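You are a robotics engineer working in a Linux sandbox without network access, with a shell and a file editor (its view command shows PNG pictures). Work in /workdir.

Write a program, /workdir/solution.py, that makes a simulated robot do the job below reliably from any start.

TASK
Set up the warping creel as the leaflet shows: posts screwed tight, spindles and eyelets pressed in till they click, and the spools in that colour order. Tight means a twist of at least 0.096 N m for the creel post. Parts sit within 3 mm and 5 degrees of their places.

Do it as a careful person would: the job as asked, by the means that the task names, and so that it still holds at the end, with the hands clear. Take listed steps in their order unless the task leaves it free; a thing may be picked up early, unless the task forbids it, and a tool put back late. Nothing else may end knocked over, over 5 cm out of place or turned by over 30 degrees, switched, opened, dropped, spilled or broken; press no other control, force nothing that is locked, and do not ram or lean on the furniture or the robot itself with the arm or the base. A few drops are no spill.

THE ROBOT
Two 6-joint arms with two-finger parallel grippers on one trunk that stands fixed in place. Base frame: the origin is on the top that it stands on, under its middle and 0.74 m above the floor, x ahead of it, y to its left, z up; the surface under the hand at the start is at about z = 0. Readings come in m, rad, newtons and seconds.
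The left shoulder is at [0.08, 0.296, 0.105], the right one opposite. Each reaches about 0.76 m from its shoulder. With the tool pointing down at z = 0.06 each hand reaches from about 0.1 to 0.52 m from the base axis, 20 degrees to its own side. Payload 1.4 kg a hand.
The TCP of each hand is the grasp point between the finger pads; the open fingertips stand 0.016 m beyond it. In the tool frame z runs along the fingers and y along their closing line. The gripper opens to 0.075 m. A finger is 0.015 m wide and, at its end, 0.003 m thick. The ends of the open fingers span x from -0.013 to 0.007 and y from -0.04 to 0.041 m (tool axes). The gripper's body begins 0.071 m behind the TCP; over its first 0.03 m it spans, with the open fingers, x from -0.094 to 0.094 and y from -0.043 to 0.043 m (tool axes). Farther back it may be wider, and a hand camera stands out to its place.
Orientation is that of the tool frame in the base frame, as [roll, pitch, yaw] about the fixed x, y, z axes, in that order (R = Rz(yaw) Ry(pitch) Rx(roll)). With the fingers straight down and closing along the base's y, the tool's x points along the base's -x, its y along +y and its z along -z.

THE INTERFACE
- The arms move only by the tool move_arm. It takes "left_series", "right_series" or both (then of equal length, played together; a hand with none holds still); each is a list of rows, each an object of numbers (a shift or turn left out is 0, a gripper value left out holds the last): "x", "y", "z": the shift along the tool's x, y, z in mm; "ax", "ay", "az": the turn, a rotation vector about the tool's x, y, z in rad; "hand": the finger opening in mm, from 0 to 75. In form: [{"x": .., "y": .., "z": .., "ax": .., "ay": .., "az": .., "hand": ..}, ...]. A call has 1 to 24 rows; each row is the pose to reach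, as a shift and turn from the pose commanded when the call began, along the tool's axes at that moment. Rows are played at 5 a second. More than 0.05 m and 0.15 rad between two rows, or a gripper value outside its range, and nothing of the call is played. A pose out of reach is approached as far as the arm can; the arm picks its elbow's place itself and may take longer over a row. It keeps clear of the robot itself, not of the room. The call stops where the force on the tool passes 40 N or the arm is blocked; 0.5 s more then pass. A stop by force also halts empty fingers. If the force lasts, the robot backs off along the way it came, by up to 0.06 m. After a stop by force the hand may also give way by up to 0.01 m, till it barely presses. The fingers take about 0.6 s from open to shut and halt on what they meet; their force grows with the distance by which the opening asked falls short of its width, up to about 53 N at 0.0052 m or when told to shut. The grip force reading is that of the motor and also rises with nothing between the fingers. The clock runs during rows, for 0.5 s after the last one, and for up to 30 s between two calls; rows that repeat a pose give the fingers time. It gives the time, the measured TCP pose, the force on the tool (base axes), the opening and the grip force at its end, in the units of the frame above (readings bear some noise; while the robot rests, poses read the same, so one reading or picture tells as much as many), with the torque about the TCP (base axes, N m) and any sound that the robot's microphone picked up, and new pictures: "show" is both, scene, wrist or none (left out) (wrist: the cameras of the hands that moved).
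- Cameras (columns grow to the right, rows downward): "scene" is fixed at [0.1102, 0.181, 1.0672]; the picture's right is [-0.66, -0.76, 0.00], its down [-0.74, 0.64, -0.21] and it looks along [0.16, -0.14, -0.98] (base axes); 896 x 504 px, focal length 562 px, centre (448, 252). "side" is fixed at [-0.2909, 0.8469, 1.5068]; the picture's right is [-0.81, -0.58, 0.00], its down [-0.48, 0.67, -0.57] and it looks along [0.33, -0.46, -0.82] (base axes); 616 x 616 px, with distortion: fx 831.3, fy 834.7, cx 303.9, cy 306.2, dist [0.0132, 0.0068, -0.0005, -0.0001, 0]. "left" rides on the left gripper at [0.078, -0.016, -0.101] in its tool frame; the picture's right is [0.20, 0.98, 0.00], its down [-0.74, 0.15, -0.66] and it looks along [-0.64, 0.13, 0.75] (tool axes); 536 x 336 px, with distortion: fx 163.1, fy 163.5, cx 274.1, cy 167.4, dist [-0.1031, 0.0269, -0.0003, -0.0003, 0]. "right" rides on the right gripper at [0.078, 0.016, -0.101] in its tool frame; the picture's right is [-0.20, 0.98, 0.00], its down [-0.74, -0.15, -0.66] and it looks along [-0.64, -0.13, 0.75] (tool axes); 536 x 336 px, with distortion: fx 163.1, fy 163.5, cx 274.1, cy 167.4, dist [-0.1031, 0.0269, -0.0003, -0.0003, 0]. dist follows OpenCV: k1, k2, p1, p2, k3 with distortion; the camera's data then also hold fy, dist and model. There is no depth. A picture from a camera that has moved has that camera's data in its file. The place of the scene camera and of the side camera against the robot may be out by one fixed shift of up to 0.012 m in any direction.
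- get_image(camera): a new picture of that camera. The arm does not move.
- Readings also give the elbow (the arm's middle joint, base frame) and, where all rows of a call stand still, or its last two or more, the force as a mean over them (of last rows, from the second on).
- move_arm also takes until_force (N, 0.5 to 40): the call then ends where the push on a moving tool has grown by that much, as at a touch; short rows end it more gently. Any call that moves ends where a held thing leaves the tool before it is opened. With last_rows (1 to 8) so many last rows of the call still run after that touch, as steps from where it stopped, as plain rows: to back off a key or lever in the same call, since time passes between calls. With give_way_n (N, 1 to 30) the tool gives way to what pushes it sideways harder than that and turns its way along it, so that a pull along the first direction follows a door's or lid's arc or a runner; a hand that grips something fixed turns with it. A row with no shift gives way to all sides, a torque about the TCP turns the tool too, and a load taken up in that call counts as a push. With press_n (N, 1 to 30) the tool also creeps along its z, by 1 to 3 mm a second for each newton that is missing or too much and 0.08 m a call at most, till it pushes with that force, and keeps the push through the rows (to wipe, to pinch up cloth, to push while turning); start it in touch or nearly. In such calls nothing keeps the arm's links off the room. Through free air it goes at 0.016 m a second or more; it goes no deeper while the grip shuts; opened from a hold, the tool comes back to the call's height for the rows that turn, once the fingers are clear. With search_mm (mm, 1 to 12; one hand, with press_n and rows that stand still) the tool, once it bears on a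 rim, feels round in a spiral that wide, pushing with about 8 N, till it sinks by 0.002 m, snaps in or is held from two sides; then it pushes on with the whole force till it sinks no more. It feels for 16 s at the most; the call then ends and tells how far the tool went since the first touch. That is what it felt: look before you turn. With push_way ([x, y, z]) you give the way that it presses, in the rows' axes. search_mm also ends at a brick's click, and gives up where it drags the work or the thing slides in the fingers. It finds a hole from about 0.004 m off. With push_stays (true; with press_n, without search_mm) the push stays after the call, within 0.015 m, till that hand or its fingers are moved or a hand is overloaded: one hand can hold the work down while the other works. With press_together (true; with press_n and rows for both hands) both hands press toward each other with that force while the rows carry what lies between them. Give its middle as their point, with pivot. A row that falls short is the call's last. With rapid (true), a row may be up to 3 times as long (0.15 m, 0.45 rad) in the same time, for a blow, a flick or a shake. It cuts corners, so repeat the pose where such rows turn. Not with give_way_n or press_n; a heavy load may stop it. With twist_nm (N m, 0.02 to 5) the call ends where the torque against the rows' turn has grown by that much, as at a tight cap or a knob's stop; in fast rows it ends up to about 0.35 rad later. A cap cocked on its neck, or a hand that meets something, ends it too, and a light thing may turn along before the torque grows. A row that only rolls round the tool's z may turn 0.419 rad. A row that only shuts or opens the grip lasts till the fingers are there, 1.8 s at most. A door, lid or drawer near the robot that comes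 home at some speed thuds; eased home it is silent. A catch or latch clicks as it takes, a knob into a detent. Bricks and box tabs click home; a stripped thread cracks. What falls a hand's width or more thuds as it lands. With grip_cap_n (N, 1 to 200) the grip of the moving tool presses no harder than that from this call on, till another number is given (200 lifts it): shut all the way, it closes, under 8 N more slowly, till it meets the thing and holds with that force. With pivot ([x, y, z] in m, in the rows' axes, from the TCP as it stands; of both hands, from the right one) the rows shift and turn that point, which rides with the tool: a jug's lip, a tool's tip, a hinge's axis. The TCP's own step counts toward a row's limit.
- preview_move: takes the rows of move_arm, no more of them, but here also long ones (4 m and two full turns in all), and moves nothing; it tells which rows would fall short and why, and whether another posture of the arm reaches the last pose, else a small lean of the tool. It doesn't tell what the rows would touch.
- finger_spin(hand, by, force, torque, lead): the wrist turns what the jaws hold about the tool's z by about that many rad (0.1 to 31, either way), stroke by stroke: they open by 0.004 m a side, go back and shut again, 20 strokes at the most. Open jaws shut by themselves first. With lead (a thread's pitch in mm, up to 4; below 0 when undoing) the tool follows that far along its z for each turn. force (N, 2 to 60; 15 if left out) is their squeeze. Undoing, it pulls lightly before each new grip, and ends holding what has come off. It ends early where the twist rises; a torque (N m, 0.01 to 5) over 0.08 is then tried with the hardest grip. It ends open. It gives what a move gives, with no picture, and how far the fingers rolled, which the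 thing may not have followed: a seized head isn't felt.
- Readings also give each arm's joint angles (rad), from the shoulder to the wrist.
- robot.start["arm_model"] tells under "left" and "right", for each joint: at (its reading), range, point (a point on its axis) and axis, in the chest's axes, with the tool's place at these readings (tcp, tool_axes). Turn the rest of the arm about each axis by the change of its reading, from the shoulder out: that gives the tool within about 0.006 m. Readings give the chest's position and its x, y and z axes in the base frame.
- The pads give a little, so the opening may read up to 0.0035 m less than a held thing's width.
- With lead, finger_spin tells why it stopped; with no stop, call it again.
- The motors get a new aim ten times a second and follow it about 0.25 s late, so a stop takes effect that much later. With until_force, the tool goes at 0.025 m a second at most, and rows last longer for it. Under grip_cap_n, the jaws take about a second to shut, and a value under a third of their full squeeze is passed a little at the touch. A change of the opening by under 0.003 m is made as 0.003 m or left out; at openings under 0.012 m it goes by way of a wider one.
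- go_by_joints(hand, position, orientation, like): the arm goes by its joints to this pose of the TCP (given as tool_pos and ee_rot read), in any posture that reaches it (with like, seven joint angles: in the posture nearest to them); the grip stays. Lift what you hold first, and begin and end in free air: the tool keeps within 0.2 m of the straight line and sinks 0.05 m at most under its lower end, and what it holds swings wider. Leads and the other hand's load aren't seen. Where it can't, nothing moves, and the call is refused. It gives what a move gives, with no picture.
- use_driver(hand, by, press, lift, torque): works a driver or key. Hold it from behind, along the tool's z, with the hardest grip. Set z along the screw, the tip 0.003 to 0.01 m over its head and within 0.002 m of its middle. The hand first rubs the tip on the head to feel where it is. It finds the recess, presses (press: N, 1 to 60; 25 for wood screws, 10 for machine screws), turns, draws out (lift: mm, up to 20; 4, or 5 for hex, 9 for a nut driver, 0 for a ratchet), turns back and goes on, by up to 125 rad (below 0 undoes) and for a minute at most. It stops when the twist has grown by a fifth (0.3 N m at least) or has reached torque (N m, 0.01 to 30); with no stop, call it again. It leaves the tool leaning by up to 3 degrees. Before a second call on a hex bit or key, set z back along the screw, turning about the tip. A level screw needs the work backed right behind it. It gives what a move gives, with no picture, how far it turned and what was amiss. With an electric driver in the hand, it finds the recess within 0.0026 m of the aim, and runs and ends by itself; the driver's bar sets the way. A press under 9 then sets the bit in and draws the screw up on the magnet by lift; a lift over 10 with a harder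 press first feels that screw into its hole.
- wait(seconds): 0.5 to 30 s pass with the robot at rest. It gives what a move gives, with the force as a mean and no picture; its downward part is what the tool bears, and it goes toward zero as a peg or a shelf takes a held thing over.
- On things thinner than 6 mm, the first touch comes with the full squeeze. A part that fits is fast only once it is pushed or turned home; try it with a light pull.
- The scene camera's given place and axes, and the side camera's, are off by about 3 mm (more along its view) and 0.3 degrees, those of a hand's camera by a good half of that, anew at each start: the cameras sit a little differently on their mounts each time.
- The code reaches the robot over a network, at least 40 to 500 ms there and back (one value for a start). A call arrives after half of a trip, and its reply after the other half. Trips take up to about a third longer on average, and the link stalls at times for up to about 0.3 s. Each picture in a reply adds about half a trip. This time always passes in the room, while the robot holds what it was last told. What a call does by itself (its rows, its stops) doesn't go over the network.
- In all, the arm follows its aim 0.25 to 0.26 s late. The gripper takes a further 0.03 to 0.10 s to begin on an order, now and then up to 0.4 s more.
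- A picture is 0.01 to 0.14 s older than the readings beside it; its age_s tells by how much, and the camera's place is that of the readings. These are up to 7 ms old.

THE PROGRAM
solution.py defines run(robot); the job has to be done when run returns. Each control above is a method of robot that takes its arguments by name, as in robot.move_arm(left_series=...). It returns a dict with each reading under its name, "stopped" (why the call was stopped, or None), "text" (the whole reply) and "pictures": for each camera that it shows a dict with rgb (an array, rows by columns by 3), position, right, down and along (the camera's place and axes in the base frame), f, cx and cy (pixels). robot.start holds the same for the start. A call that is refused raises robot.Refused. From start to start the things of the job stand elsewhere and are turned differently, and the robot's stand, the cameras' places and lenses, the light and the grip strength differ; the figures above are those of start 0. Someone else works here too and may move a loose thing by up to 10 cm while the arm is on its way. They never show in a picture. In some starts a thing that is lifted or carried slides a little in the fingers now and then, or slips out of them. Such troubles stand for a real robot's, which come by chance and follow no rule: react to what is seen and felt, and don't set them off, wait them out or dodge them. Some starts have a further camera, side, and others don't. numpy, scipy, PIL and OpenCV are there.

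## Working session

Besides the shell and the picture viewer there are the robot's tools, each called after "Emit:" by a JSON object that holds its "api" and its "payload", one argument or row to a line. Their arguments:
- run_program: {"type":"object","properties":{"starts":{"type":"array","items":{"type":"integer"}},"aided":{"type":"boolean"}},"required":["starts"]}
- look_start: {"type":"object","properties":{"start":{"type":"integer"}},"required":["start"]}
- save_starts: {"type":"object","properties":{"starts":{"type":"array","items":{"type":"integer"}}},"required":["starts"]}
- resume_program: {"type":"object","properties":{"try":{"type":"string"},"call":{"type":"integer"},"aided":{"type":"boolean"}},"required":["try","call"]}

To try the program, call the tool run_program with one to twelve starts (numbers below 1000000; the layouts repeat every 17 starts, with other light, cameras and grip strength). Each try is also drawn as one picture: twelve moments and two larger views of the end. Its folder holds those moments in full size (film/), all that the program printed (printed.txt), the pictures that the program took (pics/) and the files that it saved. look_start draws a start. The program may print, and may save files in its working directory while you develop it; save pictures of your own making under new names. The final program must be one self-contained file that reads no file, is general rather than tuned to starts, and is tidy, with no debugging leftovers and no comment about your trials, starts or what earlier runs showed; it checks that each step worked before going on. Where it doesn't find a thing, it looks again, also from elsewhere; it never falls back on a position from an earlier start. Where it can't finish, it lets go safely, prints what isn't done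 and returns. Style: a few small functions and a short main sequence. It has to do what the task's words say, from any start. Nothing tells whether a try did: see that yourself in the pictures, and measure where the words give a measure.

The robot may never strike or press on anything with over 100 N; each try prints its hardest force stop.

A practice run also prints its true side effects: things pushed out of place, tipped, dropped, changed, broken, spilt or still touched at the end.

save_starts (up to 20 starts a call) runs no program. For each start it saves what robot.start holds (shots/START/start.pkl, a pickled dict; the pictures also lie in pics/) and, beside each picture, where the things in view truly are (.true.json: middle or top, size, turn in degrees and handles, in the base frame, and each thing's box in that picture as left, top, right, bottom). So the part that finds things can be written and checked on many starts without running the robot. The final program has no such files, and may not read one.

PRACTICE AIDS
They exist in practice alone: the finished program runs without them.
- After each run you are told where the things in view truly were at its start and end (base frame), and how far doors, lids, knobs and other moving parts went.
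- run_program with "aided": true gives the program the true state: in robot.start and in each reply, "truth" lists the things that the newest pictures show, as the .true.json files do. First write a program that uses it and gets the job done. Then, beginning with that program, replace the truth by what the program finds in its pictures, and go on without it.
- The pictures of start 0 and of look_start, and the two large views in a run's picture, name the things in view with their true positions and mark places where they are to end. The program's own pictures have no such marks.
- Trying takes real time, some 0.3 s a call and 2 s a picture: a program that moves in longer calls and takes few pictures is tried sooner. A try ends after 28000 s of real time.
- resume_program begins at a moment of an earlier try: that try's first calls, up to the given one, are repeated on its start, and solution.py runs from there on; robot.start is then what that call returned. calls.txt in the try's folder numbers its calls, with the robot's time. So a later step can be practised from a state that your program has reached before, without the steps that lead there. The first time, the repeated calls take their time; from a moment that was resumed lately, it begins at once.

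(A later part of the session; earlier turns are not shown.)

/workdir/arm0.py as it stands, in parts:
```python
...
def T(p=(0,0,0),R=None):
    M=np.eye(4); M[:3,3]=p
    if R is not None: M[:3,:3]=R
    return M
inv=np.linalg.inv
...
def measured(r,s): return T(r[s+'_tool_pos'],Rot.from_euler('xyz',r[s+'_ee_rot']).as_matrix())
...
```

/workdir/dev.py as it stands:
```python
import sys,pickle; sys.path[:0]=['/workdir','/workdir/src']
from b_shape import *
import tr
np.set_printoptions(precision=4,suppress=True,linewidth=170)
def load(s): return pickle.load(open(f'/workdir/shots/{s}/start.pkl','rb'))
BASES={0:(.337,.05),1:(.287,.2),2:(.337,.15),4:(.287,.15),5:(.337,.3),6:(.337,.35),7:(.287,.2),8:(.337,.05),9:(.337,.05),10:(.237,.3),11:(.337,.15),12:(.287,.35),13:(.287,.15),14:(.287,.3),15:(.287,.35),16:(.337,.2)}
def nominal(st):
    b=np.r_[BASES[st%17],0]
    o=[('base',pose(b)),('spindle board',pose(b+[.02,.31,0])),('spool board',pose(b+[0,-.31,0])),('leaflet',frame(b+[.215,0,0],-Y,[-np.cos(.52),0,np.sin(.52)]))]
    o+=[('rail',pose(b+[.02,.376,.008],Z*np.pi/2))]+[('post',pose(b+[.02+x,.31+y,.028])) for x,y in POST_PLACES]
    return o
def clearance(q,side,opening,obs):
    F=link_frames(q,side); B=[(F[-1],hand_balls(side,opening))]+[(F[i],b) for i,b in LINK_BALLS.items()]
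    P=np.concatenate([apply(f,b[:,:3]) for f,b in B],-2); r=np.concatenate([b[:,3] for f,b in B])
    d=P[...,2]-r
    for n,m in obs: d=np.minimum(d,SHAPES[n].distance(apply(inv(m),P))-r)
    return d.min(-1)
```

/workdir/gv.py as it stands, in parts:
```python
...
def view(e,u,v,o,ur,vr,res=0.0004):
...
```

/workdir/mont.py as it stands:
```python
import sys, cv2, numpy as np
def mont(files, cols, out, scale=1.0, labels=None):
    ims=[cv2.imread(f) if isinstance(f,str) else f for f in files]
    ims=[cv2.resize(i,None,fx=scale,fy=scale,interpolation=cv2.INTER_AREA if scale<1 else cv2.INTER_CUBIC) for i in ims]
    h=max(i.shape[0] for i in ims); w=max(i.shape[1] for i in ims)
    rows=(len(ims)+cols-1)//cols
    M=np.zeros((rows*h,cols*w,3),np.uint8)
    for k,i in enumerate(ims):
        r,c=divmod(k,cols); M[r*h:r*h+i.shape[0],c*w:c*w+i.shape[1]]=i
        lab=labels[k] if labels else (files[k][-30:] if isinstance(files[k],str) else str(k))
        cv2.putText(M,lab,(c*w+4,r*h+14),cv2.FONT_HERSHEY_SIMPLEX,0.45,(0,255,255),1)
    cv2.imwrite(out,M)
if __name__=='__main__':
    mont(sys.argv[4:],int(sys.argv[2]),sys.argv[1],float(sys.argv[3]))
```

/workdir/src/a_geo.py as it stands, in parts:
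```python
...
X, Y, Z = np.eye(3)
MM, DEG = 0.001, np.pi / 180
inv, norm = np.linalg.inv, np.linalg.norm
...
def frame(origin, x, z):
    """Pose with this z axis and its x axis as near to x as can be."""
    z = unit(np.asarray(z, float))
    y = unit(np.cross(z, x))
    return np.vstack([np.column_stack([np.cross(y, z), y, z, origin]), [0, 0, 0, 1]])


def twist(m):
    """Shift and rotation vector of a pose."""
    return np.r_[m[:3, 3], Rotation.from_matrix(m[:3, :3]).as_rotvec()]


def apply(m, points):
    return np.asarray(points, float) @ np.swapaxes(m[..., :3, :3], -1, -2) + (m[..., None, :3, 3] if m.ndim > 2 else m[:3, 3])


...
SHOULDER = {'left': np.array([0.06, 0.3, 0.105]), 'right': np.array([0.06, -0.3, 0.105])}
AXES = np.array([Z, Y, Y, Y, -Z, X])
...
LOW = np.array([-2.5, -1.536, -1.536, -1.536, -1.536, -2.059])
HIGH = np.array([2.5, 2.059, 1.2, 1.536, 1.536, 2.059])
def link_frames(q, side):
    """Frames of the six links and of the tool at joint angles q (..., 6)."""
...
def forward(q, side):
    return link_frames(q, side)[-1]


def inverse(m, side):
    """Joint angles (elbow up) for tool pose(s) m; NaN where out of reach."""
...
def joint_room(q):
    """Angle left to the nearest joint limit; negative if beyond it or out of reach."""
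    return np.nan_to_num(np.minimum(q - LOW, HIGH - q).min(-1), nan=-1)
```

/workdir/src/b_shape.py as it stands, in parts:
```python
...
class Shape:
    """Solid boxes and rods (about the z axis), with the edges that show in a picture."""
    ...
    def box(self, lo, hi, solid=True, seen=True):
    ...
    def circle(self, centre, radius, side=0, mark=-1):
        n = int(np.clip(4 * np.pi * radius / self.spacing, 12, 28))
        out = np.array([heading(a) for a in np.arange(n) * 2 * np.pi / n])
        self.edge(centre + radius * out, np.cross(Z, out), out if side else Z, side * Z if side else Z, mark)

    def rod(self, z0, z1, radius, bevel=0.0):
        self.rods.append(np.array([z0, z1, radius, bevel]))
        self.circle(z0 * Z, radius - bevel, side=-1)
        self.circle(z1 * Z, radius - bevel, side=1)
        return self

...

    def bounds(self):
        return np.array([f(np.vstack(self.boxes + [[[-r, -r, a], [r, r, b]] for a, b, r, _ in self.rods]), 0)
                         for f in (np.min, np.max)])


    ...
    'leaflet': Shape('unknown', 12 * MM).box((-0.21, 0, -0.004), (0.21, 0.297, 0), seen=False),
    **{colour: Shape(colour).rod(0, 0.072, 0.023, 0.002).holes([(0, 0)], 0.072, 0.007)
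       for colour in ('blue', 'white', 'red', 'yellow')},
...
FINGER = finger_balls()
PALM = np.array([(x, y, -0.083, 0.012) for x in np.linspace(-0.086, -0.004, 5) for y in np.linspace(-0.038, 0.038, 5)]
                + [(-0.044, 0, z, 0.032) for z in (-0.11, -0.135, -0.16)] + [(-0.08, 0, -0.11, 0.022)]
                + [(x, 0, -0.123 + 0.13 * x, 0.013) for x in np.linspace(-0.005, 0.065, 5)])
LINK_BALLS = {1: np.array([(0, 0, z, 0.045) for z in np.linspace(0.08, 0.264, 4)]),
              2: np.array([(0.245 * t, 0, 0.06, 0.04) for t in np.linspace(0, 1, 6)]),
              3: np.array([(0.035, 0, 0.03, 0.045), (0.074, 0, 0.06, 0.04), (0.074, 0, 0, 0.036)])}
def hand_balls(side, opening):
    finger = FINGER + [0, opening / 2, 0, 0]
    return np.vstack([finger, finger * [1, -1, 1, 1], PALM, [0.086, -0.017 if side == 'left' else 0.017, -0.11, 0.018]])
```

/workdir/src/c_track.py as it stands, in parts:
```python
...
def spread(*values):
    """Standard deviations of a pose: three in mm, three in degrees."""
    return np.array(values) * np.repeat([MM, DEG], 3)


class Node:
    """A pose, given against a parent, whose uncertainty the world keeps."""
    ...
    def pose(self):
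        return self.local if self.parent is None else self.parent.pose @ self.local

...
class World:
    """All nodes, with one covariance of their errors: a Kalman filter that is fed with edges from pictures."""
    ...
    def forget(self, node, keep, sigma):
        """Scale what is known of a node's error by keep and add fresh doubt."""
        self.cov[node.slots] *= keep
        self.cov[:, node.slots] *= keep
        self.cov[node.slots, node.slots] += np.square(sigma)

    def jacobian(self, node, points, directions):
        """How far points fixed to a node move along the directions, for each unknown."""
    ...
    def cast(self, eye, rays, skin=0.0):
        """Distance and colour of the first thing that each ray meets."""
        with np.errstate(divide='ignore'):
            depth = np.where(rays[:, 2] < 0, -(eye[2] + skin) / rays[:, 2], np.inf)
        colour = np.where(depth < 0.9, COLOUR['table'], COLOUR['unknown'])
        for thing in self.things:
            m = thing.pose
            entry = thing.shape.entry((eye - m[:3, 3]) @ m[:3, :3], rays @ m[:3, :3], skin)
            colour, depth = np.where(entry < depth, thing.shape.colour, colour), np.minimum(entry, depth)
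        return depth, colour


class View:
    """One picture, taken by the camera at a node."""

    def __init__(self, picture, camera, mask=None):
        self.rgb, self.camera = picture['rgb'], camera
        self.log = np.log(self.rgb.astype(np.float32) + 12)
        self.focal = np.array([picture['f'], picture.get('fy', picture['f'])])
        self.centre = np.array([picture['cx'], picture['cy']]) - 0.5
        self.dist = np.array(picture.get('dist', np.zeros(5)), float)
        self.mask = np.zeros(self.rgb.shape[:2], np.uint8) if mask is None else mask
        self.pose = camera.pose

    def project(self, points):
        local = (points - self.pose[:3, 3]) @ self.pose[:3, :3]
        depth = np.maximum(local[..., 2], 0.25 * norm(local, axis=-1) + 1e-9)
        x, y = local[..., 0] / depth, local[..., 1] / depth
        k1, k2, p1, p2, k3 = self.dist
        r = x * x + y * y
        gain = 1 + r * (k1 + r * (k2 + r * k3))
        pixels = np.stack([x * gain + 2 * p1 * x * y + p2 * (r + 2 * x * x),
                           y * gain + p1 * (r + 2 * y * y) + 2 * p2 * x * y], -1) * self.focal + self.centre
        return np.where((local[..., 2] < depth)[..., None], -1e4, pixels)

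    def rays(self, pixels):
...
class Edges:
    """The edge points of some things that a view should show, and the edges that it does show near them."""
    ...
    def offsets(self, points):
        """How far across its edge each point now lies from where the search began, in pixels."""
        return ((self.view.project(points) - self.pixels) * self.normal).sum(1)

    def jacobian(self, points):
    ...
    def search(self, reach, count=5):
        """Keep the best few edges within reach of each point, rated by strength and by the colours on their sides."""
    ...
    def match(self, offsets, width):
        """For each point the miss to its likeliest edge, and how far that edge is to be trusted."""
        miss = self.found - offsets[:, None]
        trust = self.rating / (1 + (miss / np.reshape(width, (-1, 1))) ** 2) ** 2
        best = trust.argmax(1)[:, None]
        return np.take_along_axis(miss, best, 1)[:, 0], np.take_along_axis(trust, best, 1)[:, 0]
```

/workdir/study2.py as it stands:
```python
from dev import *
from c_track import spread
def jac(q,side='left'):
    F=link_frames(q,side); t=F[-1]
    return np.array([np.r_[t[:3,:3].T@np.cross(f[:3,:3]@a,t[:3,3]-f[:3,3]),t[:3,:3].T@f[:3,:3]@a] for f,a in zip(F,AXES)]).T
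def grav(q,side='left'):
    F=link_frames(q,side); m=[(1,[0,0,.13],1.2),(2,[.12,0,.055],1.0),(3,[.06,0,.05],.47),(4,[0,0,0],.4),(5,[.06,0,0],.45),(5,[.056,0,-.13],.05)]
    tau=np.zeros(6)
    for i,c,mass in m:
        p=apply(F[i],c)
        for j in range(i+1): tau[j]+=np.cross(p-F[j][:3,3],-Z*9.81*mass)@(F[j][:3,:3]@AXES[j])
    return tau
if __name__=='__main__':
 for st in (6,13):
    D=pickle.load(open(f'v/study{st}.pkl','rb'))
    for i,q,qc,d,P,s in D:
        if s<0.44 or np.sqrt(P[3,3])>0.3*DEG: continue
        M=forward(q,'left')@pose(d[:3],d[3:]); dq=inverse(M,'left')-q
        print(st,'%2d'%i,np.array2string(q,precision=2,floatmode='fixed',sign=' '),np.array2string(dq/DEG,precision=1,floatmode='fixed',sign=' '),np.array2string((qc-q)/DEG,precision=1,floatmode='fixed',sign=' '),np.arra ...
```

```bash
cd /workdir; cat > study4.py <<'E'
from study2 import *
from arm0 import measured,joints
from scipy.optimize import least_squares
for run,n in(('004_start6',99),('004_start13',41)):
    L=pickle.load(open(f'runs/{run}/log.pkl','rb'))[:n]
    Q=np.array([inverse(measured(e['r'],'left'),'left') for e in L]); C=[e['cmd'] for e in L]
    QC=np.array([inverse(c,'left') for c in C]); S=np.clip(np.diff(QC,axis=0)/(2*DEG),-1,1); big=abs(np.diff(QC,axis=0))>4*DEG
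    G=np.array([grav(q) for q in Q])
    def res(x):
        qc=np.array([inverse(C[0]@pose(x[:3]*MM,x[3:6]*DEG)@inv(C[0])@c,'left') for c in C])
        return ((((qc-Q)/DEG)[1:]-S*x[6:12]-x[12:18]*G[1:]-x[18:24]*S*abs(G[1:]))*big)
    r=least_squares(lambda x:np.r_[np.nan_to_num(res(x)).ravel()/.1,x/3],np.zeros(24),loss='soft_l1')
    print(run,np.round(r.x.reshape(4,6),2),np.round(np.nanstd(res(r.x),0),2),sep='\n')
    print(L[3]['r']['text'])
    R=res(r.x)
    if n==99:
      for i in range(1,30): print(i,np.round((QC[i]-QC[i-1])/DEG,1),np.round((QC[i]-Q[i])/DEG,2),np.round(R[i-1],2))
E
python3 study4.py
```

```text
004_start6
[[ 0.6  -0.1   0.53  0.01  0.11  0.02]
 [ 0.29  0.08  1.43  0.36  0.37  0.4 ]
 [-0.   -0.03  0.01 -0.07  0.16 -2.74]
 [ 0.    0.09 -0.18  0.21  1.07  0.49]]
[0.1  0.14 0.15 0.15 0.09 0.17]
t: 10.7
left_tool_pos: [0.4026, 0.3532, 0.1584]
left_ee_rot: [-2.883, 0.0, -1.012]
left_wrist_force: [-3.5, 0.0, -2.1]
left_mean force: [-4.06, 0.26, -3.17]
left_wrist_torque: [-0.01, 0.0, -0.05]
left_opening: 0.075
left_grasp_force: 0.0
left_joint angles: [-0.237, 0.009, 0.0, 1.716, 1.171, 1.651, 1.881]
left_elbow: [0.0811, 0.3051, 0.369]
right_tool_pos: [0.3974, -0.2958, 0.1191]
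right_ee_rot: [3.137, -0.032, 3.134]
right_wrist_force: [-0.3, 0.1, 0.2]
right_mean force: [0.09, 0.03, 0.17]
right_wrist_torque: [0.01, 0.0, -0.02]
right_opening: 0.075
right_grasp_force: 0.1
right_joint angles: [0.007, 0.461, 0.0, 1.286, 1.426, 1.566, 0.014]
right_elbow: [0.1968, -0.299, 0.3422]
left joints allow a turn about the tool's z of: [4.189, 0.0]
chest position: [-0.0, -0.0, 0.105]
chest axes: [[1.0, 0.0, 0.0], [0.0, 1.0, 0.0], [0.0, 0.0, 1.0]]
1 [ -0.  -14.3   0.    0.   -0.   -0. ] [-0.01 -0.41  0.78 -0.63 -0.21 -0.15] [-0.    0.12  0.   -0.   -0.   -0.  ]
2 [32.5  3.3 47.6 -8.1 44.6 42.3] [ 0.34  0.56  0.51 -0.51  0.78  0.61] [ 0.08  0.   -0.01 -0.09  0.19  0.34]
3 [ -18.9    0.9  -20.4    2.1  -50.2 -150.1] [-0.32  0.56 -0.82  0.33 -0.46 -0.32] [-0.05  0.   -0.2  -0.   -0.07  0.15]
4 [-4.8  5.6  2.7 15.7 11.1 65.6] [-0.36  0.26  0.54  0.33  0.36  0.24] [-0.09 -0.16  0.   -0.05 -0.09 -0.16]
5 [-31.1 -33.9  37.6 -13.2 -34.7 148.5] [-0.27 -0.59  0.39 -0.26 -0.55  0.41] [-0.05 -0.38 -0.13  0.23  0.03 -0.01]
6 [0. 0. 0. 0. 0. 0.] [-0.27 -0.6   0.36 -0.24 -0.55  0.41] [-0. -0.  0. -0. -0.  0.]
7 [ 65.7  12.2 -15.    4.5  72.2 -80.5] [ 0.12  0.16 -0.5  -0.08  0.52 -0.87] [-0.13 -0.09  0.12 -0.4  -0.09 -0.28]
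8 [  5.5   5.2  -7.7 -21.9 -13.6  82.8] [ 0.33  0.41 -0.69 -0.31 -0.48  0.42] [ 0.06  0.09 -0.17  0.28 -0.07 -0.01]
9 [-0.7  0.5 -0.4 -0.5 -0.3 -0.7] [-0.03  0.41 -0.79 -0.25 -0.47 -0.13] [ 0.  0. -0. -0. -0.  0.]
10 [ 0.6  0.7 -0.7  0.2  0.2  0.6] [ 0.21  0.44 -0.86 -0.03 -0.33  0.24] [ 0.  0. -0.  0. -0.  0.]
11 [ 0.  -0.  -0.9  0.9  0.   0. ] [ 0.32  0.48 -0.79  0.6  -0.16  0.32] [ 0.  0. -0.  0. -0.  0.]
12 [ -58.4   19.3  -22.2   17.5  -44.1 -153.9] [-0.38  0.68 -0.85  0.79 -0.63 -0.41] [-0.11  0.2  -0.18  0.36 -0.22 -0.03]
13 [19.6 -1.2 -9.7  7.7 29.6 17.5] [ 0.25 -0.34 -1.11  0.75  0.57  0.3 ] [-0.05  0.   -0.41  0.31  0.09 -0.04]
14 [ -5.5 -14.8  21.7  -3.6 -15.8 129.5] [-0.15 -0.55  0.34 -0.25 -0.36  0.59] [ 0.12  0.01 -0.12  0.    0.05  0.17]
15 [   3.4    3.7   10.2  -22.8    5.  -126. ] [ 0.26  0.25  0.81 -0.63  0.47 -0.69] [-0.   -0.    0.39 -0.14  0.05 -0.24]
16 [  6.8  24.1 -30.9  28.1  11.5 -69.8] [ 0.22  0.44 -0.42  0.29  0.52 -0.34] [-0.07 -0.12  0.31 -0.15 -0.01  0.05]
17 [-24.9 -17.7   2.7   1.8 -25.4   1.3] [-0.41 -0.46  0.16  0.42 -0.65  0.16] [-0.15  0.24 -0.    0.   -0.24 -0.  ]
18 [ 0.1  0.9 -1.   0.1  0.   0.1] [-0.22  0.33 -0.62  0.5  -0.51  0.27] [-0.  0. -0.  0. -0.  0.]
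19 [ 0.7 -0.2  0.2 -0.1  0.1  0.8] [ 0.18  0.1  -0.27  0.26 -0.41  0.21] [ 0.  0. -0.  0. -0.  0.]
20 [ 0.   0.2 -1.2  1.   0.   0. ] [ 0.15  0.38 -0.74  0.46 -0.42  0.18] [ 0.  0. -0.  0. -0.  0.]
21 [ 58.3 -18.5  17.9 -13.9  42.1 198.7] [ 0.33 -0.7   0.72 -0.81  0.62  0.29] [ 0.04 -0.22  0.22 -0.22  0.09 -0.16]
22 [ -26.4  -23.7   12.3    6.1  -12.3 -171.1] [-0.17 -0.38  0.63  0.27 -0.41 -0.18] [ 0.11 -0.27  0.05 -0.11  0.09  0.36]
23 [-20.3   8.1  25.6 -38.  -14.3  13.6] [-0.3   0.7   0.36 -0.65 -0.39  0.5 ] [-0.03  0.48 -0.04 -0.    0.06  0.18]
24 [-20.   27.4 -37.3  43.5 -37.6 115.7] [-0.21  0.35 -0.7   0.4  -0.58  0.39] [ 0.05 -0.01 -0.02  0.01 -0.   -0.06]
25 [ 51.2  -2.3   9.5 -17.7  35.9 -77. ] [ 0.12 -0.62  0.43 -0.39  0.25 -0.66] [-0.16 -0.   -0.03  0.07 -0.21 -0.2 ]
26 [-25.7  22.7 -38.3  19.7 -11.4  32.1] [-0.17  0.69 -0.86  0.73 -0.39  0.54] [ 0.1   0.14 -0.11  0.27  0.    0.12]
27 [-0.1  1.  -1.4  0.4 -0.  -0.1] [-0.27  0.61 -0.77  0.58 -0.47  0.44] [-0.  0. -0.  0. -0.  0.]
28 [ 0.6  0.1 -0.1 -0.   0.1  0.6] [ 0.1   0.66 -0.59  0.44 -0.39  0.46] [-0.  0. -0.  0. -0.  0.]
29 [ 0.   0.2 -1.2  1.   0.   0. ] [ 0.08  0.72 -0.72  0.51 -0.39  0.44] [ 0.  0. -0.  0. -0.  0.]
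004_start13
[[ 1.01  0.11  0.36 -0.04  0.24  0.05]
 [ 0.19  0.27  0.28  0.34  0.24  0.56]
 [-0.   -0.01  0.02  0.09 -0.28  0.04]
 [-0.    0.05  0.05  0.13  0.67 -4.69]]
[0.11 0.13 0.09 0.22 0.14 0.23]
t: 9.9
left_tool_pos: [0.192, 0.1476, 0.2341]
left_ee_rot: [2.899, 0.447, 1.883]
left_wrist_force: [-0.3, 0.5, -4.1]
left_mean force: [-0.36, 1.22, -3.61]
left_wrist_torque: [0.02, -0.08, -0.02]
left_opening: 0.0749
left_grasp_force: 0.0
left_joint angles: [1.014, -0.454, 0.0, 1.761, 1.346, 1.703, -0.222]
left_elbow: [0.009, 0.3811, 0.342]
right_tool_pos: [0.3939, -0.295, 0.1229]
right_ee_rot: [3.135, -0.04, 3.138]
right_wrist_force: [-0.4, 0.8, 0.1]
right_mean force: [-0.03, 0.0, 0.03]
right_wrist_torque: [0.0, -0.02, 0.01]
right_opening: 0.0749
right_grasp_force: 0.2
right_joint angles: [0.009, 0.456, 0.0, 1.279, 1.447, 1.562, 0.012]
right_elbow: [0.1962, -0.2989, 0.342]
left joints allow a turn about the tool's z of: [1.92, -2.618]
chest position: [-0.0001, -0.0, 0.105]
chest axes: [[1.0, 0.0, 0.0], [0.0, 1.0, 0.0], [0.0, 0.0, 1.0]]
```

```bash
cd /workdir; cat > study5.py <<'E'
from study2 import *
from arm0 import measured,joints
for run,n in(('004_start6',99),('004_start13',41)):
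    L=pickle.load(open(f'runs/{run}/log.pkl','rb'))[:n]
    E=[];T=[]
    for e in L:
        r=e['r']; M=measured(r,'left'); q=inverse(M,'left'); qc=inverse(e['cmd'],'left')
        f=np.array(r.get('left_mean force',r['left_wrist_force'])); t=np.array(r['left_wrist_torque'])
        tau=jac(q).T@np.r_[f@M[:3,:3],t@M[:3,:3]]
        E.append(qc-q);T.append(tau)
    E=np.array(E);T=np.array(T)
    for j in range(6):
        A=np.c_[E[:,j],np.ones(len(E))]; c=np.linalg.lstsq(A,T[:,j],rcond=None)[0]
        print(run,j,np.round(c,3),'res',np.round((T[:,j]-A@c).std(),3),'std',np.round(T[:,j].std(),3))
E
python3 study5.py; cat runs/002_start2/printed.txt | head -50
```

```text
004_start6 0 [-49.606   0.014] res 0.343 std 0.42
004_start6 1 [26.346  0.118] res 0.422 std 0.478
004_start6 2 [-112.55     0.064] res 0.527 std 1.273
004_start6 3 [49.653  0.23 ] res 0.631 std 0.765
004_start6 4 [2.389 0.039] res 0.174 std 0.175
004_start6 5 [-5.951 -0.02 ] res 0.141 std 0.147
004_start13 0 [-15.22   -0.235] res 0.34 std 0.345
004_start13 1 [25.665  0.11 ] res 0.435 std 0.478
004_start13 2 [-112.22     0.227] res 0.608 std 1.272
004_start13 3 [52.643  0.187] res 0.54 std 0.705
004_start13 4 [4.987 0.019] res 0.175 std 0.178
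004_start13 5 [-0.466  0.04 ] res 0.119 std 0.119
start t: 0.0
left_tool_pos: [0.2298, 0.5043, 0.1138]
left_ee_rot: [3.131, 0.0, -3.138]
left_wrist_force: [0.5, 1.2, -0.2]
left_wrist_torque: [-0.03, -0.01, 0.0]
left_opening: 0.075
left_grasp_force: 0.1
left_joint angles: [-0.759, 0.086, 0.0, 1.782, 1.269, 1.58, -0.754]
left_elbow: [0.0909, 0.329, 0.3681]
right_tool_pos: [0.3969, -0.2958, 0.1192]
right_ee_rot: [3.135, -0.031, 3.14]
right_wrist_force: [0.1, 0.3, -0.4]
right_wrist_torque: [-0.02, -0.01, -0.02]
right_opening: 0.075
right_grasp_force: 0.2
right_joint angles: [0.007, 0.459, 0.0, 1.286, 1.428, 1.564, 0.009]
right_elbow: [0.1969, -0.299, 0.342]
chest position: [0.0, -0.0, 0.1049]
chest axes: [[1.0, 0.0, 0.0], [0.0, 1.0, 0.0], [0.0, 0.0, 1.0]]
go t: 1.2
left_tool_pos: [0.2299, 0.5032, 0.1791]
left_ee_rot: [3.13, 0.002, -3.136]
left_wrist_force: [-2.3, -3.9, -3.3]
left_wrist_torque: [0.02, -0.06, 0.01]
left_opening: 0.075
left_grasp_force: 0.0
left_joint angles: [-0.756, 0.099, 0.0, 1.504, 1.527, 1.58, -0.75]
left_elbow: [0.094, 0.332, 0.368]
left hand out of reach, approached as far as the arm can: row 3 (row 3: joint 4 at its end (1 is at the shoulder); short by 0.03 m and 0.0 rad)
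right_tool_pos: [0.397, -0.2955, 0.1192]
right_ee_rot: [3.135, -0.031, 3.14]
right_wrist_force: [0.3, -0.4, 0.4]
right_wrist_torque: [-0.01, 0.01, 0.0]
right_opening: 0.075
right_grasp_force: 0.0
right_joint angles: [0.009, 0.459, 0.0, 1.286, 1.428, 1.564, 0.009]
right_elbow: [0.1969, -0.299, 0.342]
left joints allow a turn about the tool's z of: [1.222, -2.967]
chest position: [0.0, -0.0, 0.1049]
chest axes: [[1.0, 0.0, 0.0], [0.0, 1.0, 0.0], [0.0, 0.0, 1.0]]
   err mm [  0.1  -1.1 -64.7] deg [ 0.06 -0.11  0.11]
go t: 2.0
left_tool_pos: [0.2337, 0.4978, 0.1792]
left_ee_rot: [3.131, 0.0, -3.136]
left_wrist_force: [0.4, 1.7, 0.5]
left_wrist_torque: [0.02, -0.01, -0.05]
left_opening: 0.075
left_grasp_force: 0.1
left_joint angles: [-0.733, 0.099, 0.0, 1.506, 1.531, 1.578, -0.73]
```

```bash
cd /workdir; python3 - <<'E'
import pickle,numpy as np
s=pickle.load(open('shots/2/start.pkl','rb'))
print({k:(v if k not in('pictures','arm_model','text') else '...') for k,v in s.items()})
print({k:(v if k!='rgb' else v.shape) for k,v in s['pictures']['left'].items()})
print({k:(v if k!='rgb' else v.shape) for k,v in s['pictures']['scene'].items()})
print(s['arm_model']['left'])
L=pickle.load(open('runs/004_start6/log.pkl','rb'))
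print(L[5]['r']['truth'] if 'truth' in L[5]['r'] else None)
import sys; sys.path.insert(0,'src')
from b_shape import *
print(len(FINGER),len(PALM))
E
head -20 runs/004_start6/calls.txt | cut -c1-200
```

```text
{'stopped': None, 'text': '...', 't': 0.0, 'left_tool_pos': [0.2298, 0.5043, 0.1138], 'left_ee_rot': [3.131, 0.0, -3.138], 'left_wrist_force': [0.5, 1.2, -0.2], 'left_wrist_torque': [-0.03, -0.01, 0.0], 'left_opening': 0.075, 'left_grasp_force': 0.1, 'left_joint angles': [-0.759, 0.086, 0.0, 1.782, 1.269, 1.58, -0.754], 'left_elbow': [0.0909, 0.329, 0.3681], 'right_tool_pos': [0.3969, -0.2958, 0.1192], 'right_ee_rot': [3.135, -0.031, 3.14], 'right_wrist_force': [0.1, 0.3, -0.4], 'right_wrist_torque': [-0.02, -0.01, -0.02], 'right_opening': 0.075, 'right_grasp_force': 0.2, 'right_joint angles': [0.007, 0.459, 0.0, 1.286, 1.428, 1.564, 0.009], 'right_elbow': [0.1969, -0.299, 0.342], 'chest position': [0.0, -0.0, 0.1049], 'chest axes': [[1.0, 0.0, 0.0], [0.0, 1.0, 0.0], [0.0, 0.0, 1.0]], 'pictures': '...', 'arm_model': '...'}
{'position': array([0.1522, 0.4863, 0.2148]), 'right': array([-0.2063,  0.9785,  0.009 ]), 'down': array([0.7379, 0.1495, 0.6581]), 'along': array([ 0.6425,  0.1424, -0.7529]), 'f': 163.1, 'cx': 274.1, 'cy': 167.4, 'fy': 163.5, 'dist': array([-0.1031,  0.0269, -0.0003, -0.0003,  0.    ]), 'model': 'radial', 'age_s': 0.028, 'rgb': (336, 536, 3)}
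{'position': array([0.0609, 0.1122, 1.125 ]), 'right': array([ 0.0353, -0.9994,  0.    ]), 'down': array([-0.9751, -0.0345, -0.2191]), 'along': array([ 0.2189,  0.0077, -0.9757]), 'f': 583.0, 'cx': 448.0, 'cy': 252.0, 'age_s': 0.08, 'rgb': (504, 896, 3)}
{'at': [-0.75852, 0.085, 0.0, 1.78128, 1.26851, 1.57865, -0.75468], 'range': [[-2.58309, 3.01942], [-1.53589, 2.05949], [0.0, 0.0], [0.03491, 3.05433], [-1.53589, 1.53589], [0.03491, 3.10669], [-2.05949, 2.05949]], 'point': [[0.06, 0.3, -0.0409], [0.0745, 0.3137, 0.0], [0.0745, 0.3137, 0.0], [0.0908, 0.3292, 0.2631], [0.2736, 0.5024, 0.2491], [0.3026, 0.5299, 0.1754], [0.2739, 0.5031, 0.1398]], 'axis': [[0.0, 0.0, -1.0], [-0.6879, 0.7258, 0.0], [0.0, 0.0, 0.0], [-0.6879, 0.7258, 0.0], [-0.6879, 0.7258, 0.0], [0.7258, 0.6879, 0.0068], [0.0005, -0.0104, 0.9999]], 'slides': [False, False, False, False, False, False, False], 'tcp': [0.2299, 0.5043, 0.0088], 'tool_axes': [[-1.0, -0.0039, 0.0005], [-0.0038, 0.9999, 0.0104], [-0.0005, 0.0104, -0.9999]]}
[{'name': 'warp spool', 'centre': [0.401, 0.001, 0.044], 'size': [0.046, 0.046, 0.072], 'yaw': -87.0, 'tilt': 0, 'foot_top_z': [0.008, 0.08]}, {'name': 'warp spool', 'centre': [0.464, 0.229, 0.036], 'size': [0.046, 0.046, 0.072], 'yaw': 173.0, 'tilt': 0, 'foot_top_z': [0.0, 0.072]}, {'name': 'warp spool', 'centre': [0.313, 0.113, 0.044], 'size': [0.046, 0.046, 0.072], 'yaw': -124.0, 'tilt': 0, 'foot_top_z': [0.008, 0.08]}, {'name': 'warp spool', 'centre': [0.324, 0.015, 0.044], 'size': [0.046, 0.046, 0.072], 'yaw': -70.0, 'tilt': 0, 'foot_top_z': [0.008, 0.08]}, {'name': 'guide rail', 'centre': [0.357, 0.726, 0.018], 'size': [0.312, 0.03, 0.02], 'yaw': 0.0, 'tilt': 0, 'foot_top_z': [0.008, 0.028]}, {'name': 'creel spindle', 'centre': [0.209, 0.531, 0.011], 'size': [0.028, 0.028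, 0.11], 'yaw': -105.0, 'tilt': 95, 'foot_top_z': [-0.014, 0.035]}, {'name': 'creel spindle', 'centre': [0.466, 0.611, 0.019], 'size': [0.028, 0.028, 0.11], 'yaw': 132.0, 'tilt': 95, 'foot_top_z': [-0.006, 0.043]}, {'name': 'creel spindle', 'centre': [0.436, 0.54, 0.017], 'size': [0.028, 0.028, 0.11], 'yaw': -59.0, 'tilt': 86, 'foot_top_z': [-0.004, 0.038]}, {'name': 'creel spindle', 'centre': [0.179, 0.662, 0.016], 'size': [0.028, 0.028, 0.11], 'yaw': 150.0, 'tilt': 86, 'foot_top_z': [-0.004, 0.036]}, {'name': 'creel post', 'centre': [0.402, 0.59, 0.104], 'size': [0.02, 0.02, 0.172], 'yaw': -90.0, 'tilt': 0, 'foot_top_z': [0.018, 0.19]}, {'name': 'creel post', 'centre': [0.402, 0.66, 0.104], 'size': [0.02, 0.02, 0.172], 'yaw': -90.0, 'tilt': 0, 'foot_top_z': [0.018, 0.19]}, {'name': 'guide eyelet', 'centre': [0.208, 0.147, 0.022], 'size': [0.019, 0.019, 0.026], 'yaw': 148.0, 'tilt': 90, 'foot_top_z': [0.012, 0.031]}, {'name': 'guide eyelet', 'centre': [0.326, -0.043, 0.018], 'size': [0.019, 0.019, 0.026], 'yaw': -42.0, 'tilt': 90, 'foot_top_z': [0.008, 0.027]}, {'name': 'guide eyelet', 'centre': [0.221, -0.031, 0.025], 'size': [0.019, 0.019, 0.026], 'yaw': -57.0, 'tilt': 0, 'foot_top_z': [0.012, 0.038]}, {'name': 'guide eyelet', 'centre': [0.254, 0.035, 0.018], 'size': [0.019, 0.019, 0.026], 'yaw': 154.0, 'tilt': 90, 'foot_top_z': [0.008, 0.027]}, {'name': 'creel base', 'centre': [0.337, 0.35, 0.017], 'size': [0.32, 0.12, 0.034], 'yaw': -90.0, 'tilt': 0, 'foot_top_z': [0.0, 0.034]}]
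50 34
1 1.7 s move_arm
2 3.2 s move_arm
3 5.8 s move_arm
4 10.7 s move_arm
5 13.9 s move_arm
6 19.5 s move_arm
7 20.6 s move_arm
8 26.0 s move_arm
9 29.9 s move_arm
10 31.3 s move_arm
11 32.8 s move_arm
12 34.3 s move_arm
13 38.8 s move_arm
14 40.9 s move_arm
15 45.5 s move_arm
16 50.2 s move_arm
17 53.7 s move_arm
18 56.0 s move_arm
19 57.4 s move_arm
20 58.8 s move_arm
```

```bash
cd /workdir; python3 - <<'E'
import re
s=open('src/b_shape.py').read()
s=s.replace('''    def bounds(self):''','''    def balls(self):
        """Balls (x, y, z, radius) that roughly fill the solid."""
        balls = [(*point, 0) for point in self.edges[::2, :3]]
        for z0, z1, radius, _ in self.rods:
            if z1 - z0 > 2 * radius:
                balls += [(0, 0, z, radius) for z in np.linspace(z0 + radius, z1 - radius, int((z1 - z0) / radius))]
        return np.array(balls)

    def bounds(self):''')
s=s.replace('''    **{colour: Shape(colour)''','''    'mast': Shape('unknown').rod(0, 0.03, 0.06).rod(0, 1, 0.03),
    'foot': Shape('unknown').box((-0.04, -0.1, 0), (0.04, 0.1, 0.022), seen=False).rod(0, 0.15, 0.042),
    **{colour: Shape(colour)''')
open('src/b_shape.py','w').write(s)
s=open('src/c_track.py').read()
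s=s.replace('''class View:
    """One picture''','''    def fit(self, view, things, widths):
        """Move all nodes till the edges of the things lie on those in the view; gives the covariance after that."""
        moved, after = np.zeros(len(self.cov)), self.cov
        for width in widths:
            edges = Edges(self, view, things)
            if len(edges.pixels) < 8:
                break
            edges.search(int(2.5 * width + 1))
            for _ in range(4):
                points = edges.points()
                miss, trust = edges.match(edges.offsets(points), width)
                rows, weight = edges.jacobian(points), trust * edges.share / max(0.6 * width, 0.5) ** 2
                information = rows.T @ (rows * weight[:, None])
                after = np.linalg.solve(np.eye(len(moved)) + self.cov @ information, self.cov)
                step = after @ (rows.T @ (weight * miss) + information @ moved) - moved
                self.shift(step)
                moved += step
                view.follow()
        return (after + after.T) / 2


class View:
    """One picture''').replace("depth, colour\n\n\n    def fit","depth, colour\n\n    def fit")
s=s.replace('''        self.pose = camera.pose

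''','''        self.pose = camera.pose

    def follow(self):
        self.pose = self.camera.pose

    def hide(self, balls):
        """Mask what these balls cover."""
        size = balls[:, 3] / norm(balls[:, :3] - self.pose[:3, 3], axis=1) * self.focal[0] * 1.05 + 2.5
        for pixel, radius in zip(self.project(balls[:, :3]), size):
            if np.abs(pixel).max() < 2000:
                cv2.circle(self.mask, tuple(np.rint(pixel).astype(int)), int(radius + 0.5), 1, -1)

''',1)
open('src/c_track.py','w').write(s)
E
cat > src/d_arm.py <<'E'
from c_track import *

# ---------------------------------------------------------------- the arms

MASSES = ((1, (0, 0, 0.13), 1.2), (2, (0.12, 0, 0.055), 1.0), (3, (0.06, 0, 0.05), 0.47), (4, (0, 0, 0), 0.4),
          (5, (0.06, 0, -0.013), 0.5))
FRICTION = np.array([0.25, 0.45, 0.55, 0.4, 0.42, 0.36]) * DEG
# An arm's unknowns: shift and turn of its foot, and for each joint its offset, its give for a N m and its play.
ARM_MEAN = np.r_[spread(12, 0, -3, 0, 0, 0), np.array([0, 0, 0, 2.5, 0, 0, 0, .05, .06, .9, 1.2, 1, .2, .05, 0, 0, 0, 0]) * DEG]
ARM_DOUBT = np.r_[spread(14, 8, 5, .5, .5, .5), np.array([.8, .8, .8, 2.5, 1.6, 1.6, 0, .05, .06, .4, .6, .6, .1, .05, .05, .1, .1, .1]) * DEG]
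HAND_DOUBT = spread(0.6, 0.6, 0.6, 0.17, 0.17, 0.17)


def joint_moments(frames, point, force):
    """Moment about each joint of a force at a point."""
    return np.stack([(np.cross(point - m[..., :3, 3], force) * (m[..., :3, :3] @ axis)).sum(-1)
                     for m, axis in zip(frames, AXES)], -1)


def weight_moments(frames):
    return sum(joint_moments(frames, frames[i][..., :3, :3] @ centre + frames[i][..., :3, 3], -9.81 * mass * Z)
               * (np.arange(6) <= i) for i, centre, mass in MASSES)


def picture_pose(picture):
    return frame(picture['position'], picture['right'], picture['along'])


class Arm(Node):
    """An arm: where its tool truly is for a posture as read, and the moves that take it to a posture."""

    def __init__(self, world, robot, side):
        super().__init__(world, np.eye(4), ARM_DOUBT)
        self.robot, self.side, self.error, self.held = robot, side, ARM_MEAN.copy(), None
        self.hand = Node(world, np.eye(4), HAND_DOUBT, self)
        self.aim = self.reading(robot.start)
        self.q, self.slack, self.way = inverse(self.aim, side), np.zeros(6), np.zeros(6)
        self.camera = Node(world, inv(self.aim) @ picture_pose(robot.start['pictures'][side]),
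                           spread(1.5, 1.5, 1.5, 0.2, 0.2, 0.2), self.hand)
        self.read(robot.start)

    def reading(self, reply):
        return pose(reply[self.side + '_tool_pos'], Rotation.from_euler('xyz', reply[self.side + '_ee_rot']).as_rotvec())

    def read(self, reply):
        q = inverse(self.reading(reply), self.side)
        keep = np.exp(-norm(q - self.q) / 0.6)
        self.world.forget(self.hand, keep, HAND_DOUBT * np.sqrt(1 - keep ** 2))
        self.hand.local = pose(*np.split(keep * twist(self.hand.local), 2))
        self.slack = np.clip(self.slack + (q - self.q) / (0.2 * DEG), -1, 1)
        self.q, self.reply, self.opening = q, reply, reply[self.side + '_opening']
        self.force = np.array(reply.get(self.side + '_mean force', reply[self.side + '_wrist_force']))
        self.shift(0)

    def foot(self):
        return pose(SHOULDER[self.side] + self.error[:3], self.error[3:6]) @ pose(-SHOULDER[self.side])

    def bend(self, q):
        """How far the joints truly stand from their readings."""
        offset, give, play = self.error[6:].reshape(3, 6)
        return offset + give * weight_moments(link_frames(q, self.side)) - play * self.slack

    def frames(self, q):
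        """True frames of the links and the tool at postures q."""
        foot = self.foot()
        return [foot @ m for m in link_frames(q + self.bend(q), self.side)]

    def tool(self, q):
        return self.frames(q)[-1] @ self.hand.local

    def posture(self, tool):
        """Joint readings that truly put the tool at these poses; NaN where out of reach."""
        real = inverse(inv(self.foot()) @ tool @ inv(self.hand.local), self.side)
        return real - self.bend(np.nan_to_num(real) - self.error[6:12])

    def shift(self, step):
        self.error = self.error + step
        self.links = self.frames(self.q)
        self.local = self.links[-1]

    def sensitivity(self):
        turn, tcp = self.local[:3, :3], self.local[:3, 3]
        axes = [*np.eye(3), *(m[:3, :3] @ axis for m, axis in zip(self.links, AXES))]
        points = [SHOULDER[self.side]] * 3 + [m[:3, 3] for m in self.links]
        turns = np.array([np.r_[np.cross(a, tcp - p) @ turn, a @ turn] for a, p in zip(axes, points)]).T
        joints = turns[:, 3:]
        return np.hstack([np.vstack([turn.T, np.zeros((3, 3))]), turns,
                          joints * weight_moments(self.links), -joints * self.slack])

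    def balls(self, q, opening=None):
        """Centres (for each posture) and radii of the balls that fill the hand and the links."""
        frames = self.frames(q)
        groups = [(frames[-1], hand_balls(self.side, self.opening if opening is None else opening))]
        groups += [(frames[i], balls) for i, balls in LINK_BALLS.items()]
        return (np.concatenate([apply(m, balls[:, :3]) for m, balls in groups], -2),
                np.concatenate([balls[:, 3] for _, balls in groups]))

    def call(self, aims, opening=None, **options):
        """Play up to 24 aims for the tool, as read; tells whether all were played."""
        steps = [twist(inv(self.aim) @ m) * np.repeat([1000, 1], 3) for m in aims]
        grip = {} if opening is None else {'hand': float(np.clip(opening / MM, 0, 75))}
        rows = [dict(zip(('x', 'y', 'z', 'ax', 'ay', 'az'), step.tolist()), **grip) for step in steps]
        reply = self.robot.move_arm(**{self.side + '_series': rows}, **options)
        self.read(reply)
        whole = not reply['stopped'] and 'out of reach' not in reply['text']
        self.aim = aims[-1] if whole else self.reading(reply)
        return whole

    def play(self, postures, opening=None, rest=1, **options):
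        """Go through postures, aiming beyond each by what friction holds back."""
        aims = []
        for before, q in zip([self.q, *postures], postures):
            self.way = np.clip(self.way + (q - before) / (0.05 * DEG), -1, 1)
            aims.append(forward(np.clip(q + FRICTION * self.way, LOW + 0.003, HIGH - 0.003), self.side))
        aims += aims[-1:] * rest
        return all(self.call(aims[i:i + 24], opening, **options) for i in range(0, len(aims), 24))

    def settle(self, q, tolerance=0.4 * MM, tries=4):
        """Nudge the joints till the tool stands at this posture."""
        for _ in range(tries):
            miss, strain = q - self.q, inverse(self.aim, self.side) - self.q
            if norm(twist(inv(forward(q, self.side)) @ forward(self.q, self.side)) * np.repeat([1, 0.05], 3)) < tolerance:
                return True
            off = np.abs(miss) > 0.035 * DEG
            self.way = np.where(off, np.sign(miss), self.way)
            push = np.maximum(strain * self.way, 0.75 * FRICTION) * self.way
            aim = np.where(off, q + push, self.q + 0.8 * strain)
            if not self.call([forward(np.clip(aim, LOW + 0.003, HIGH - 0.003), self.side)] * 2):
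                break
        return False

    def sweep(self, a, b, step=35 * MM):
        """Postures from a to b, close enough together to be rows."""
        fine = np.linspace(a, b, 41)
        m = forward(fine, self.side)
        turn = Rotation.from_matrix(np.swapaxes(m[:-1, :3, :3], 1, 2) @ m[1:, :3, :3]).magnitude()
        cost = np.r_[0, np.cumsum(np.maximum(norm(np.diff(m[:, :3, 3], axis=0), axis=1) / step, turn / 0.115) + 1e-9)]
        return a + (b - a) * np.interp(np.linspace(0, cost[-1], int(cost[-1]) + 2)[1:], cost, np.linspace(0, 1, 41))[:, None]

    def line(self, tool, step=12 * MM):
        """Postures that take the tool straight to a true pose."""
        here = self.hand.pose
        move = twist(inv(here) @ tool)
        n = int(max(norm(move[:3]) / step, norm(move[3:]) / 0.1)) + 1
        share = np.arange(1, n + 1)[:, None] / n
        return self.posture(here @ pose(share * move[:3], share * move[3:]))
E
cat > solution.py <<'E'
import sys,pickle,os; sys.path[:0]=['/workdir','/workdir/src']
from d_arm import *
np.set_printoptions(precision=2,suppress=True,linewidth=170)
def extra(r): return [l for l in r['text'].split('\n') if not l.startswith(('t:','left_','right_','chest','left joints','right joints'))]
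def tool(yaw,tilt,roll=0): return pose((0,0,0),Z*yaw*DEG)@pose((0,0,0),-Y*tilt*DEG)@np.diag([-1.,1,-1,1])@pose((0,0,0),Z*roll*DEG)
def run(robot):
    w=World(); a=Arm(w,robot,'right'); a.error[:]=0; a.shift(0); LOG=[]
    def st(tag):
        r=a.reply; LOG.append((tag,a.aim.copy(),{k:v for k,v in r.items() if k!='pictures'}))
        print(tag,'t',r['t'],'p',a.reading(r)[:3,3]*1000,'lag',(inverse(a.aim,a.side)-a.q)/DEG,'F',a.force,'T',r['right_wrist_torque'],r['stopped'],extra(r))
    def go(M,**k):
        q=a.posture(M); assert joint_room(q)>0,q
        a.play(a.sweep(a.q,q),**k); return q
    P=np.array([.36,-.28,0])
    q=go(pose(P+Z*.1)@tool(0,0),opening=0); st('go')
    rng=np.random.default_rng(0)
    for k in range(8):
        M=pose(P+Z*.1+rng.normal(size=3)*[.03,.003,.001][k%3])@tool(0,10)
        q=go(M); e=[(a.hand.pose-M)[:3,3]*1000]
        for i in range(4):
            if a.settle(q,tries=1): break
            e.append((a.hand.pose-M)[:3,3]*1000)
        print('settle',*e)
    m=a.reading(a.reply)
    r=robot.go_by_joints(hand='right',position=m[:3,3].tolist(),orientation=a.reply['right_ee_rot'],like=a.reply['right_joint angles']); a.read(r); a.aim=m; st('gbj')
    for tilt,roll in((10,0),(45,0),(0,90)):
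        go(pose(P+Z*.05)@tool(0,tilt,roll)); st('hover %d'%tilt)
        a.play(a.line(pose(P-Z*.02)@tool(0,tilt,roll),5*MM),until_force=4); st('touch')
        m=a.aim.copy()
        for d in(2,4,8,12,20,30):
            ok=a.call([pose(-Z*d*MM)@m]*3); st('push %d'%d)
            if not ok: break
        a.call([m]*3); st('back')
        down=(-Z@m[:3,:3]).tolist()
        for f in (10,25):
            a.call([a.aim]*15,press_n=f,push_way=down); st('press %d'%f)
        a.call([a.aim]*3); st('after')
        a.call([pose(Z*.02)@a.aim,pose(Z*.04)@a.aim,pose(Z*.06)@a.aim,pose(Z*.06)@a.aim]); st('up')
        m=a.reading(a.reply)
        r=robot.go_by_joints(hand='right',position=m[:3,3].tolist(),orientation=a.reply['right_ee_rot'],like=a.reply['right_joint angles']); a.read(r); a.aim=m; st('gbj')
    pickle.dump(LOG,open('log.pkl','wb'))
E
python3 -c "
import sys; sys.path.insert(0,'src')
from d_arm import *
import pickle
class R: start=pickle.load(open('shots/6/start.pkl','rb'))
w=World(); a=Arm(w,R,'right'); print(a.pose, a.posture(a.pose)-a.q); 
S=a.sensitivity(); m=a.pose
for i in range(24):
    d=np.zeros(24); d[i]=1e-5; a.shift(d); print(i,np.round(abs(twist(inv(m)@a.pose)/1e-5-S[:,i]).max(),3),end='; '); a.shift(-d)
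print(a.sweep(a.q,a.q+.3).shape,a.line(pose(Z*.02)@a.pose))
"
```

```text
[[-0.99594624  0.00796947 -0.08959668  0.39746675]
 [ 0.0076096   0.99996155  0.00435747 -0.29609635]
 [ 0.08962796  0.00365801 -0.9959686   0.1155858 ]
 [ 0.          0.          0.          1.        ]] [ 4.51028104e-17 -3.29825535e-05  1.16233219e-05  2.72821862e-04
  3.50600951e-07 -2.95194155e-07]
0 0.0; 1 0.0; 2 0.0; 3 0.003; 4 0.012; 5 0.012; 6 0.0; 7 0.0; 8 0.0; 9 0.0; 10 0.0; 11 0.0; 12 0.0; 13 0.016; 14 0.065; 15 0.071; 16 0.0; 17 0.0; 18 0.0; 19 0.0; 20 0.0; 21 0.0; 22 0.0; 23 0.0; (9, 6) [[ 0.00740295  0.46342425 -0.32934417  1.4689223  -0.00507155  0.01498783]
 [ 0.00740295  0.46865572 -0.376969    1.51134788 -0.00507155  0.01498783]]
```

```bash
cd /workdir; python3 mont.py v/a.png 2 0.8 shots/6/pics/*scene.png shots/10/pics/*scene.png shots/12/pics/*scene.png shots/5/pics/*scene.png
```

```text
(no output)
```

View /workdir/v/a.png

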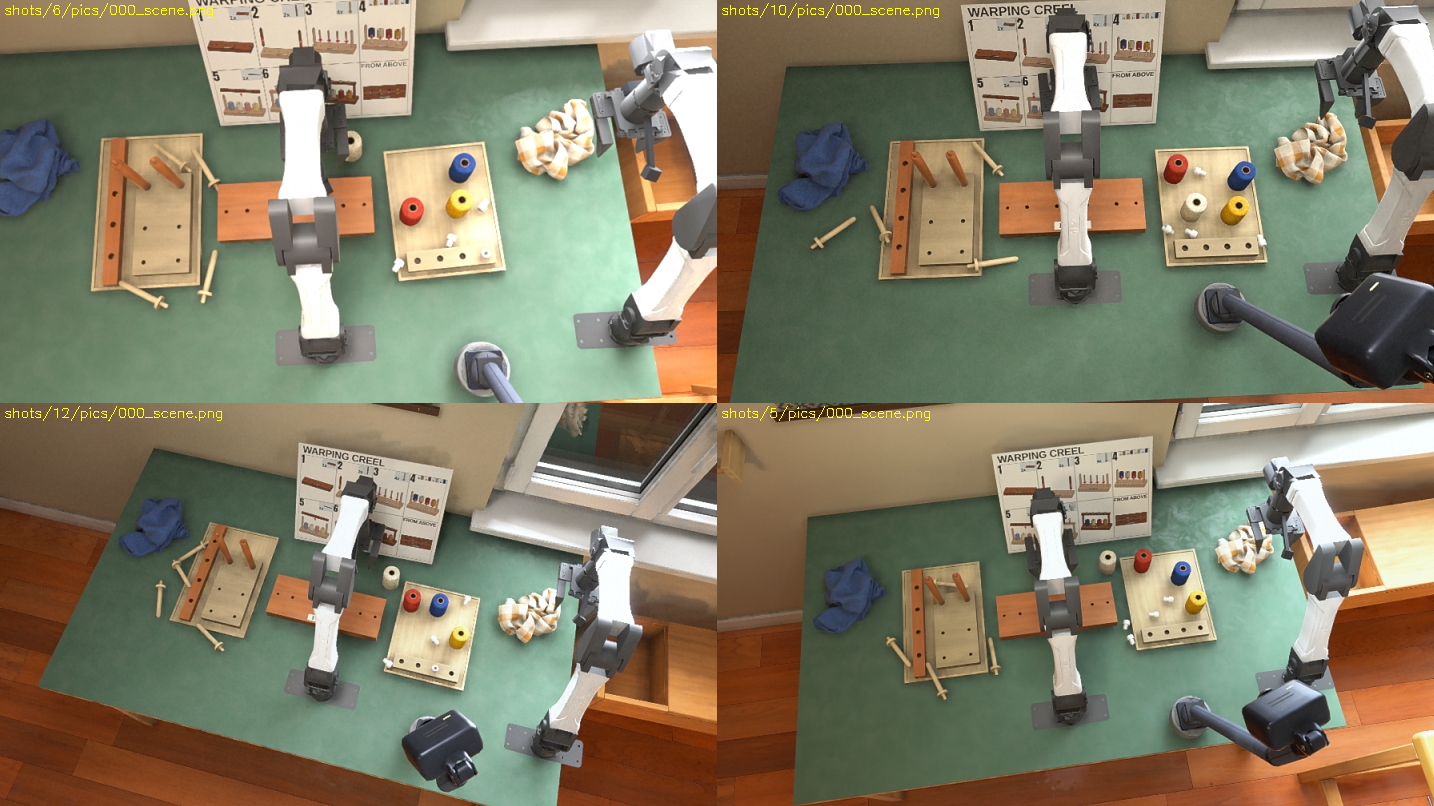

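```bash
cd /workdir; sed -i 's/P=np.array(\[.36,-.28,0\])/P=np.array([.28,-.2,0])/; s/\[.03,.003,.001\]/[.015,.003,.001]/' solution.py
```

```text
(no output)
```

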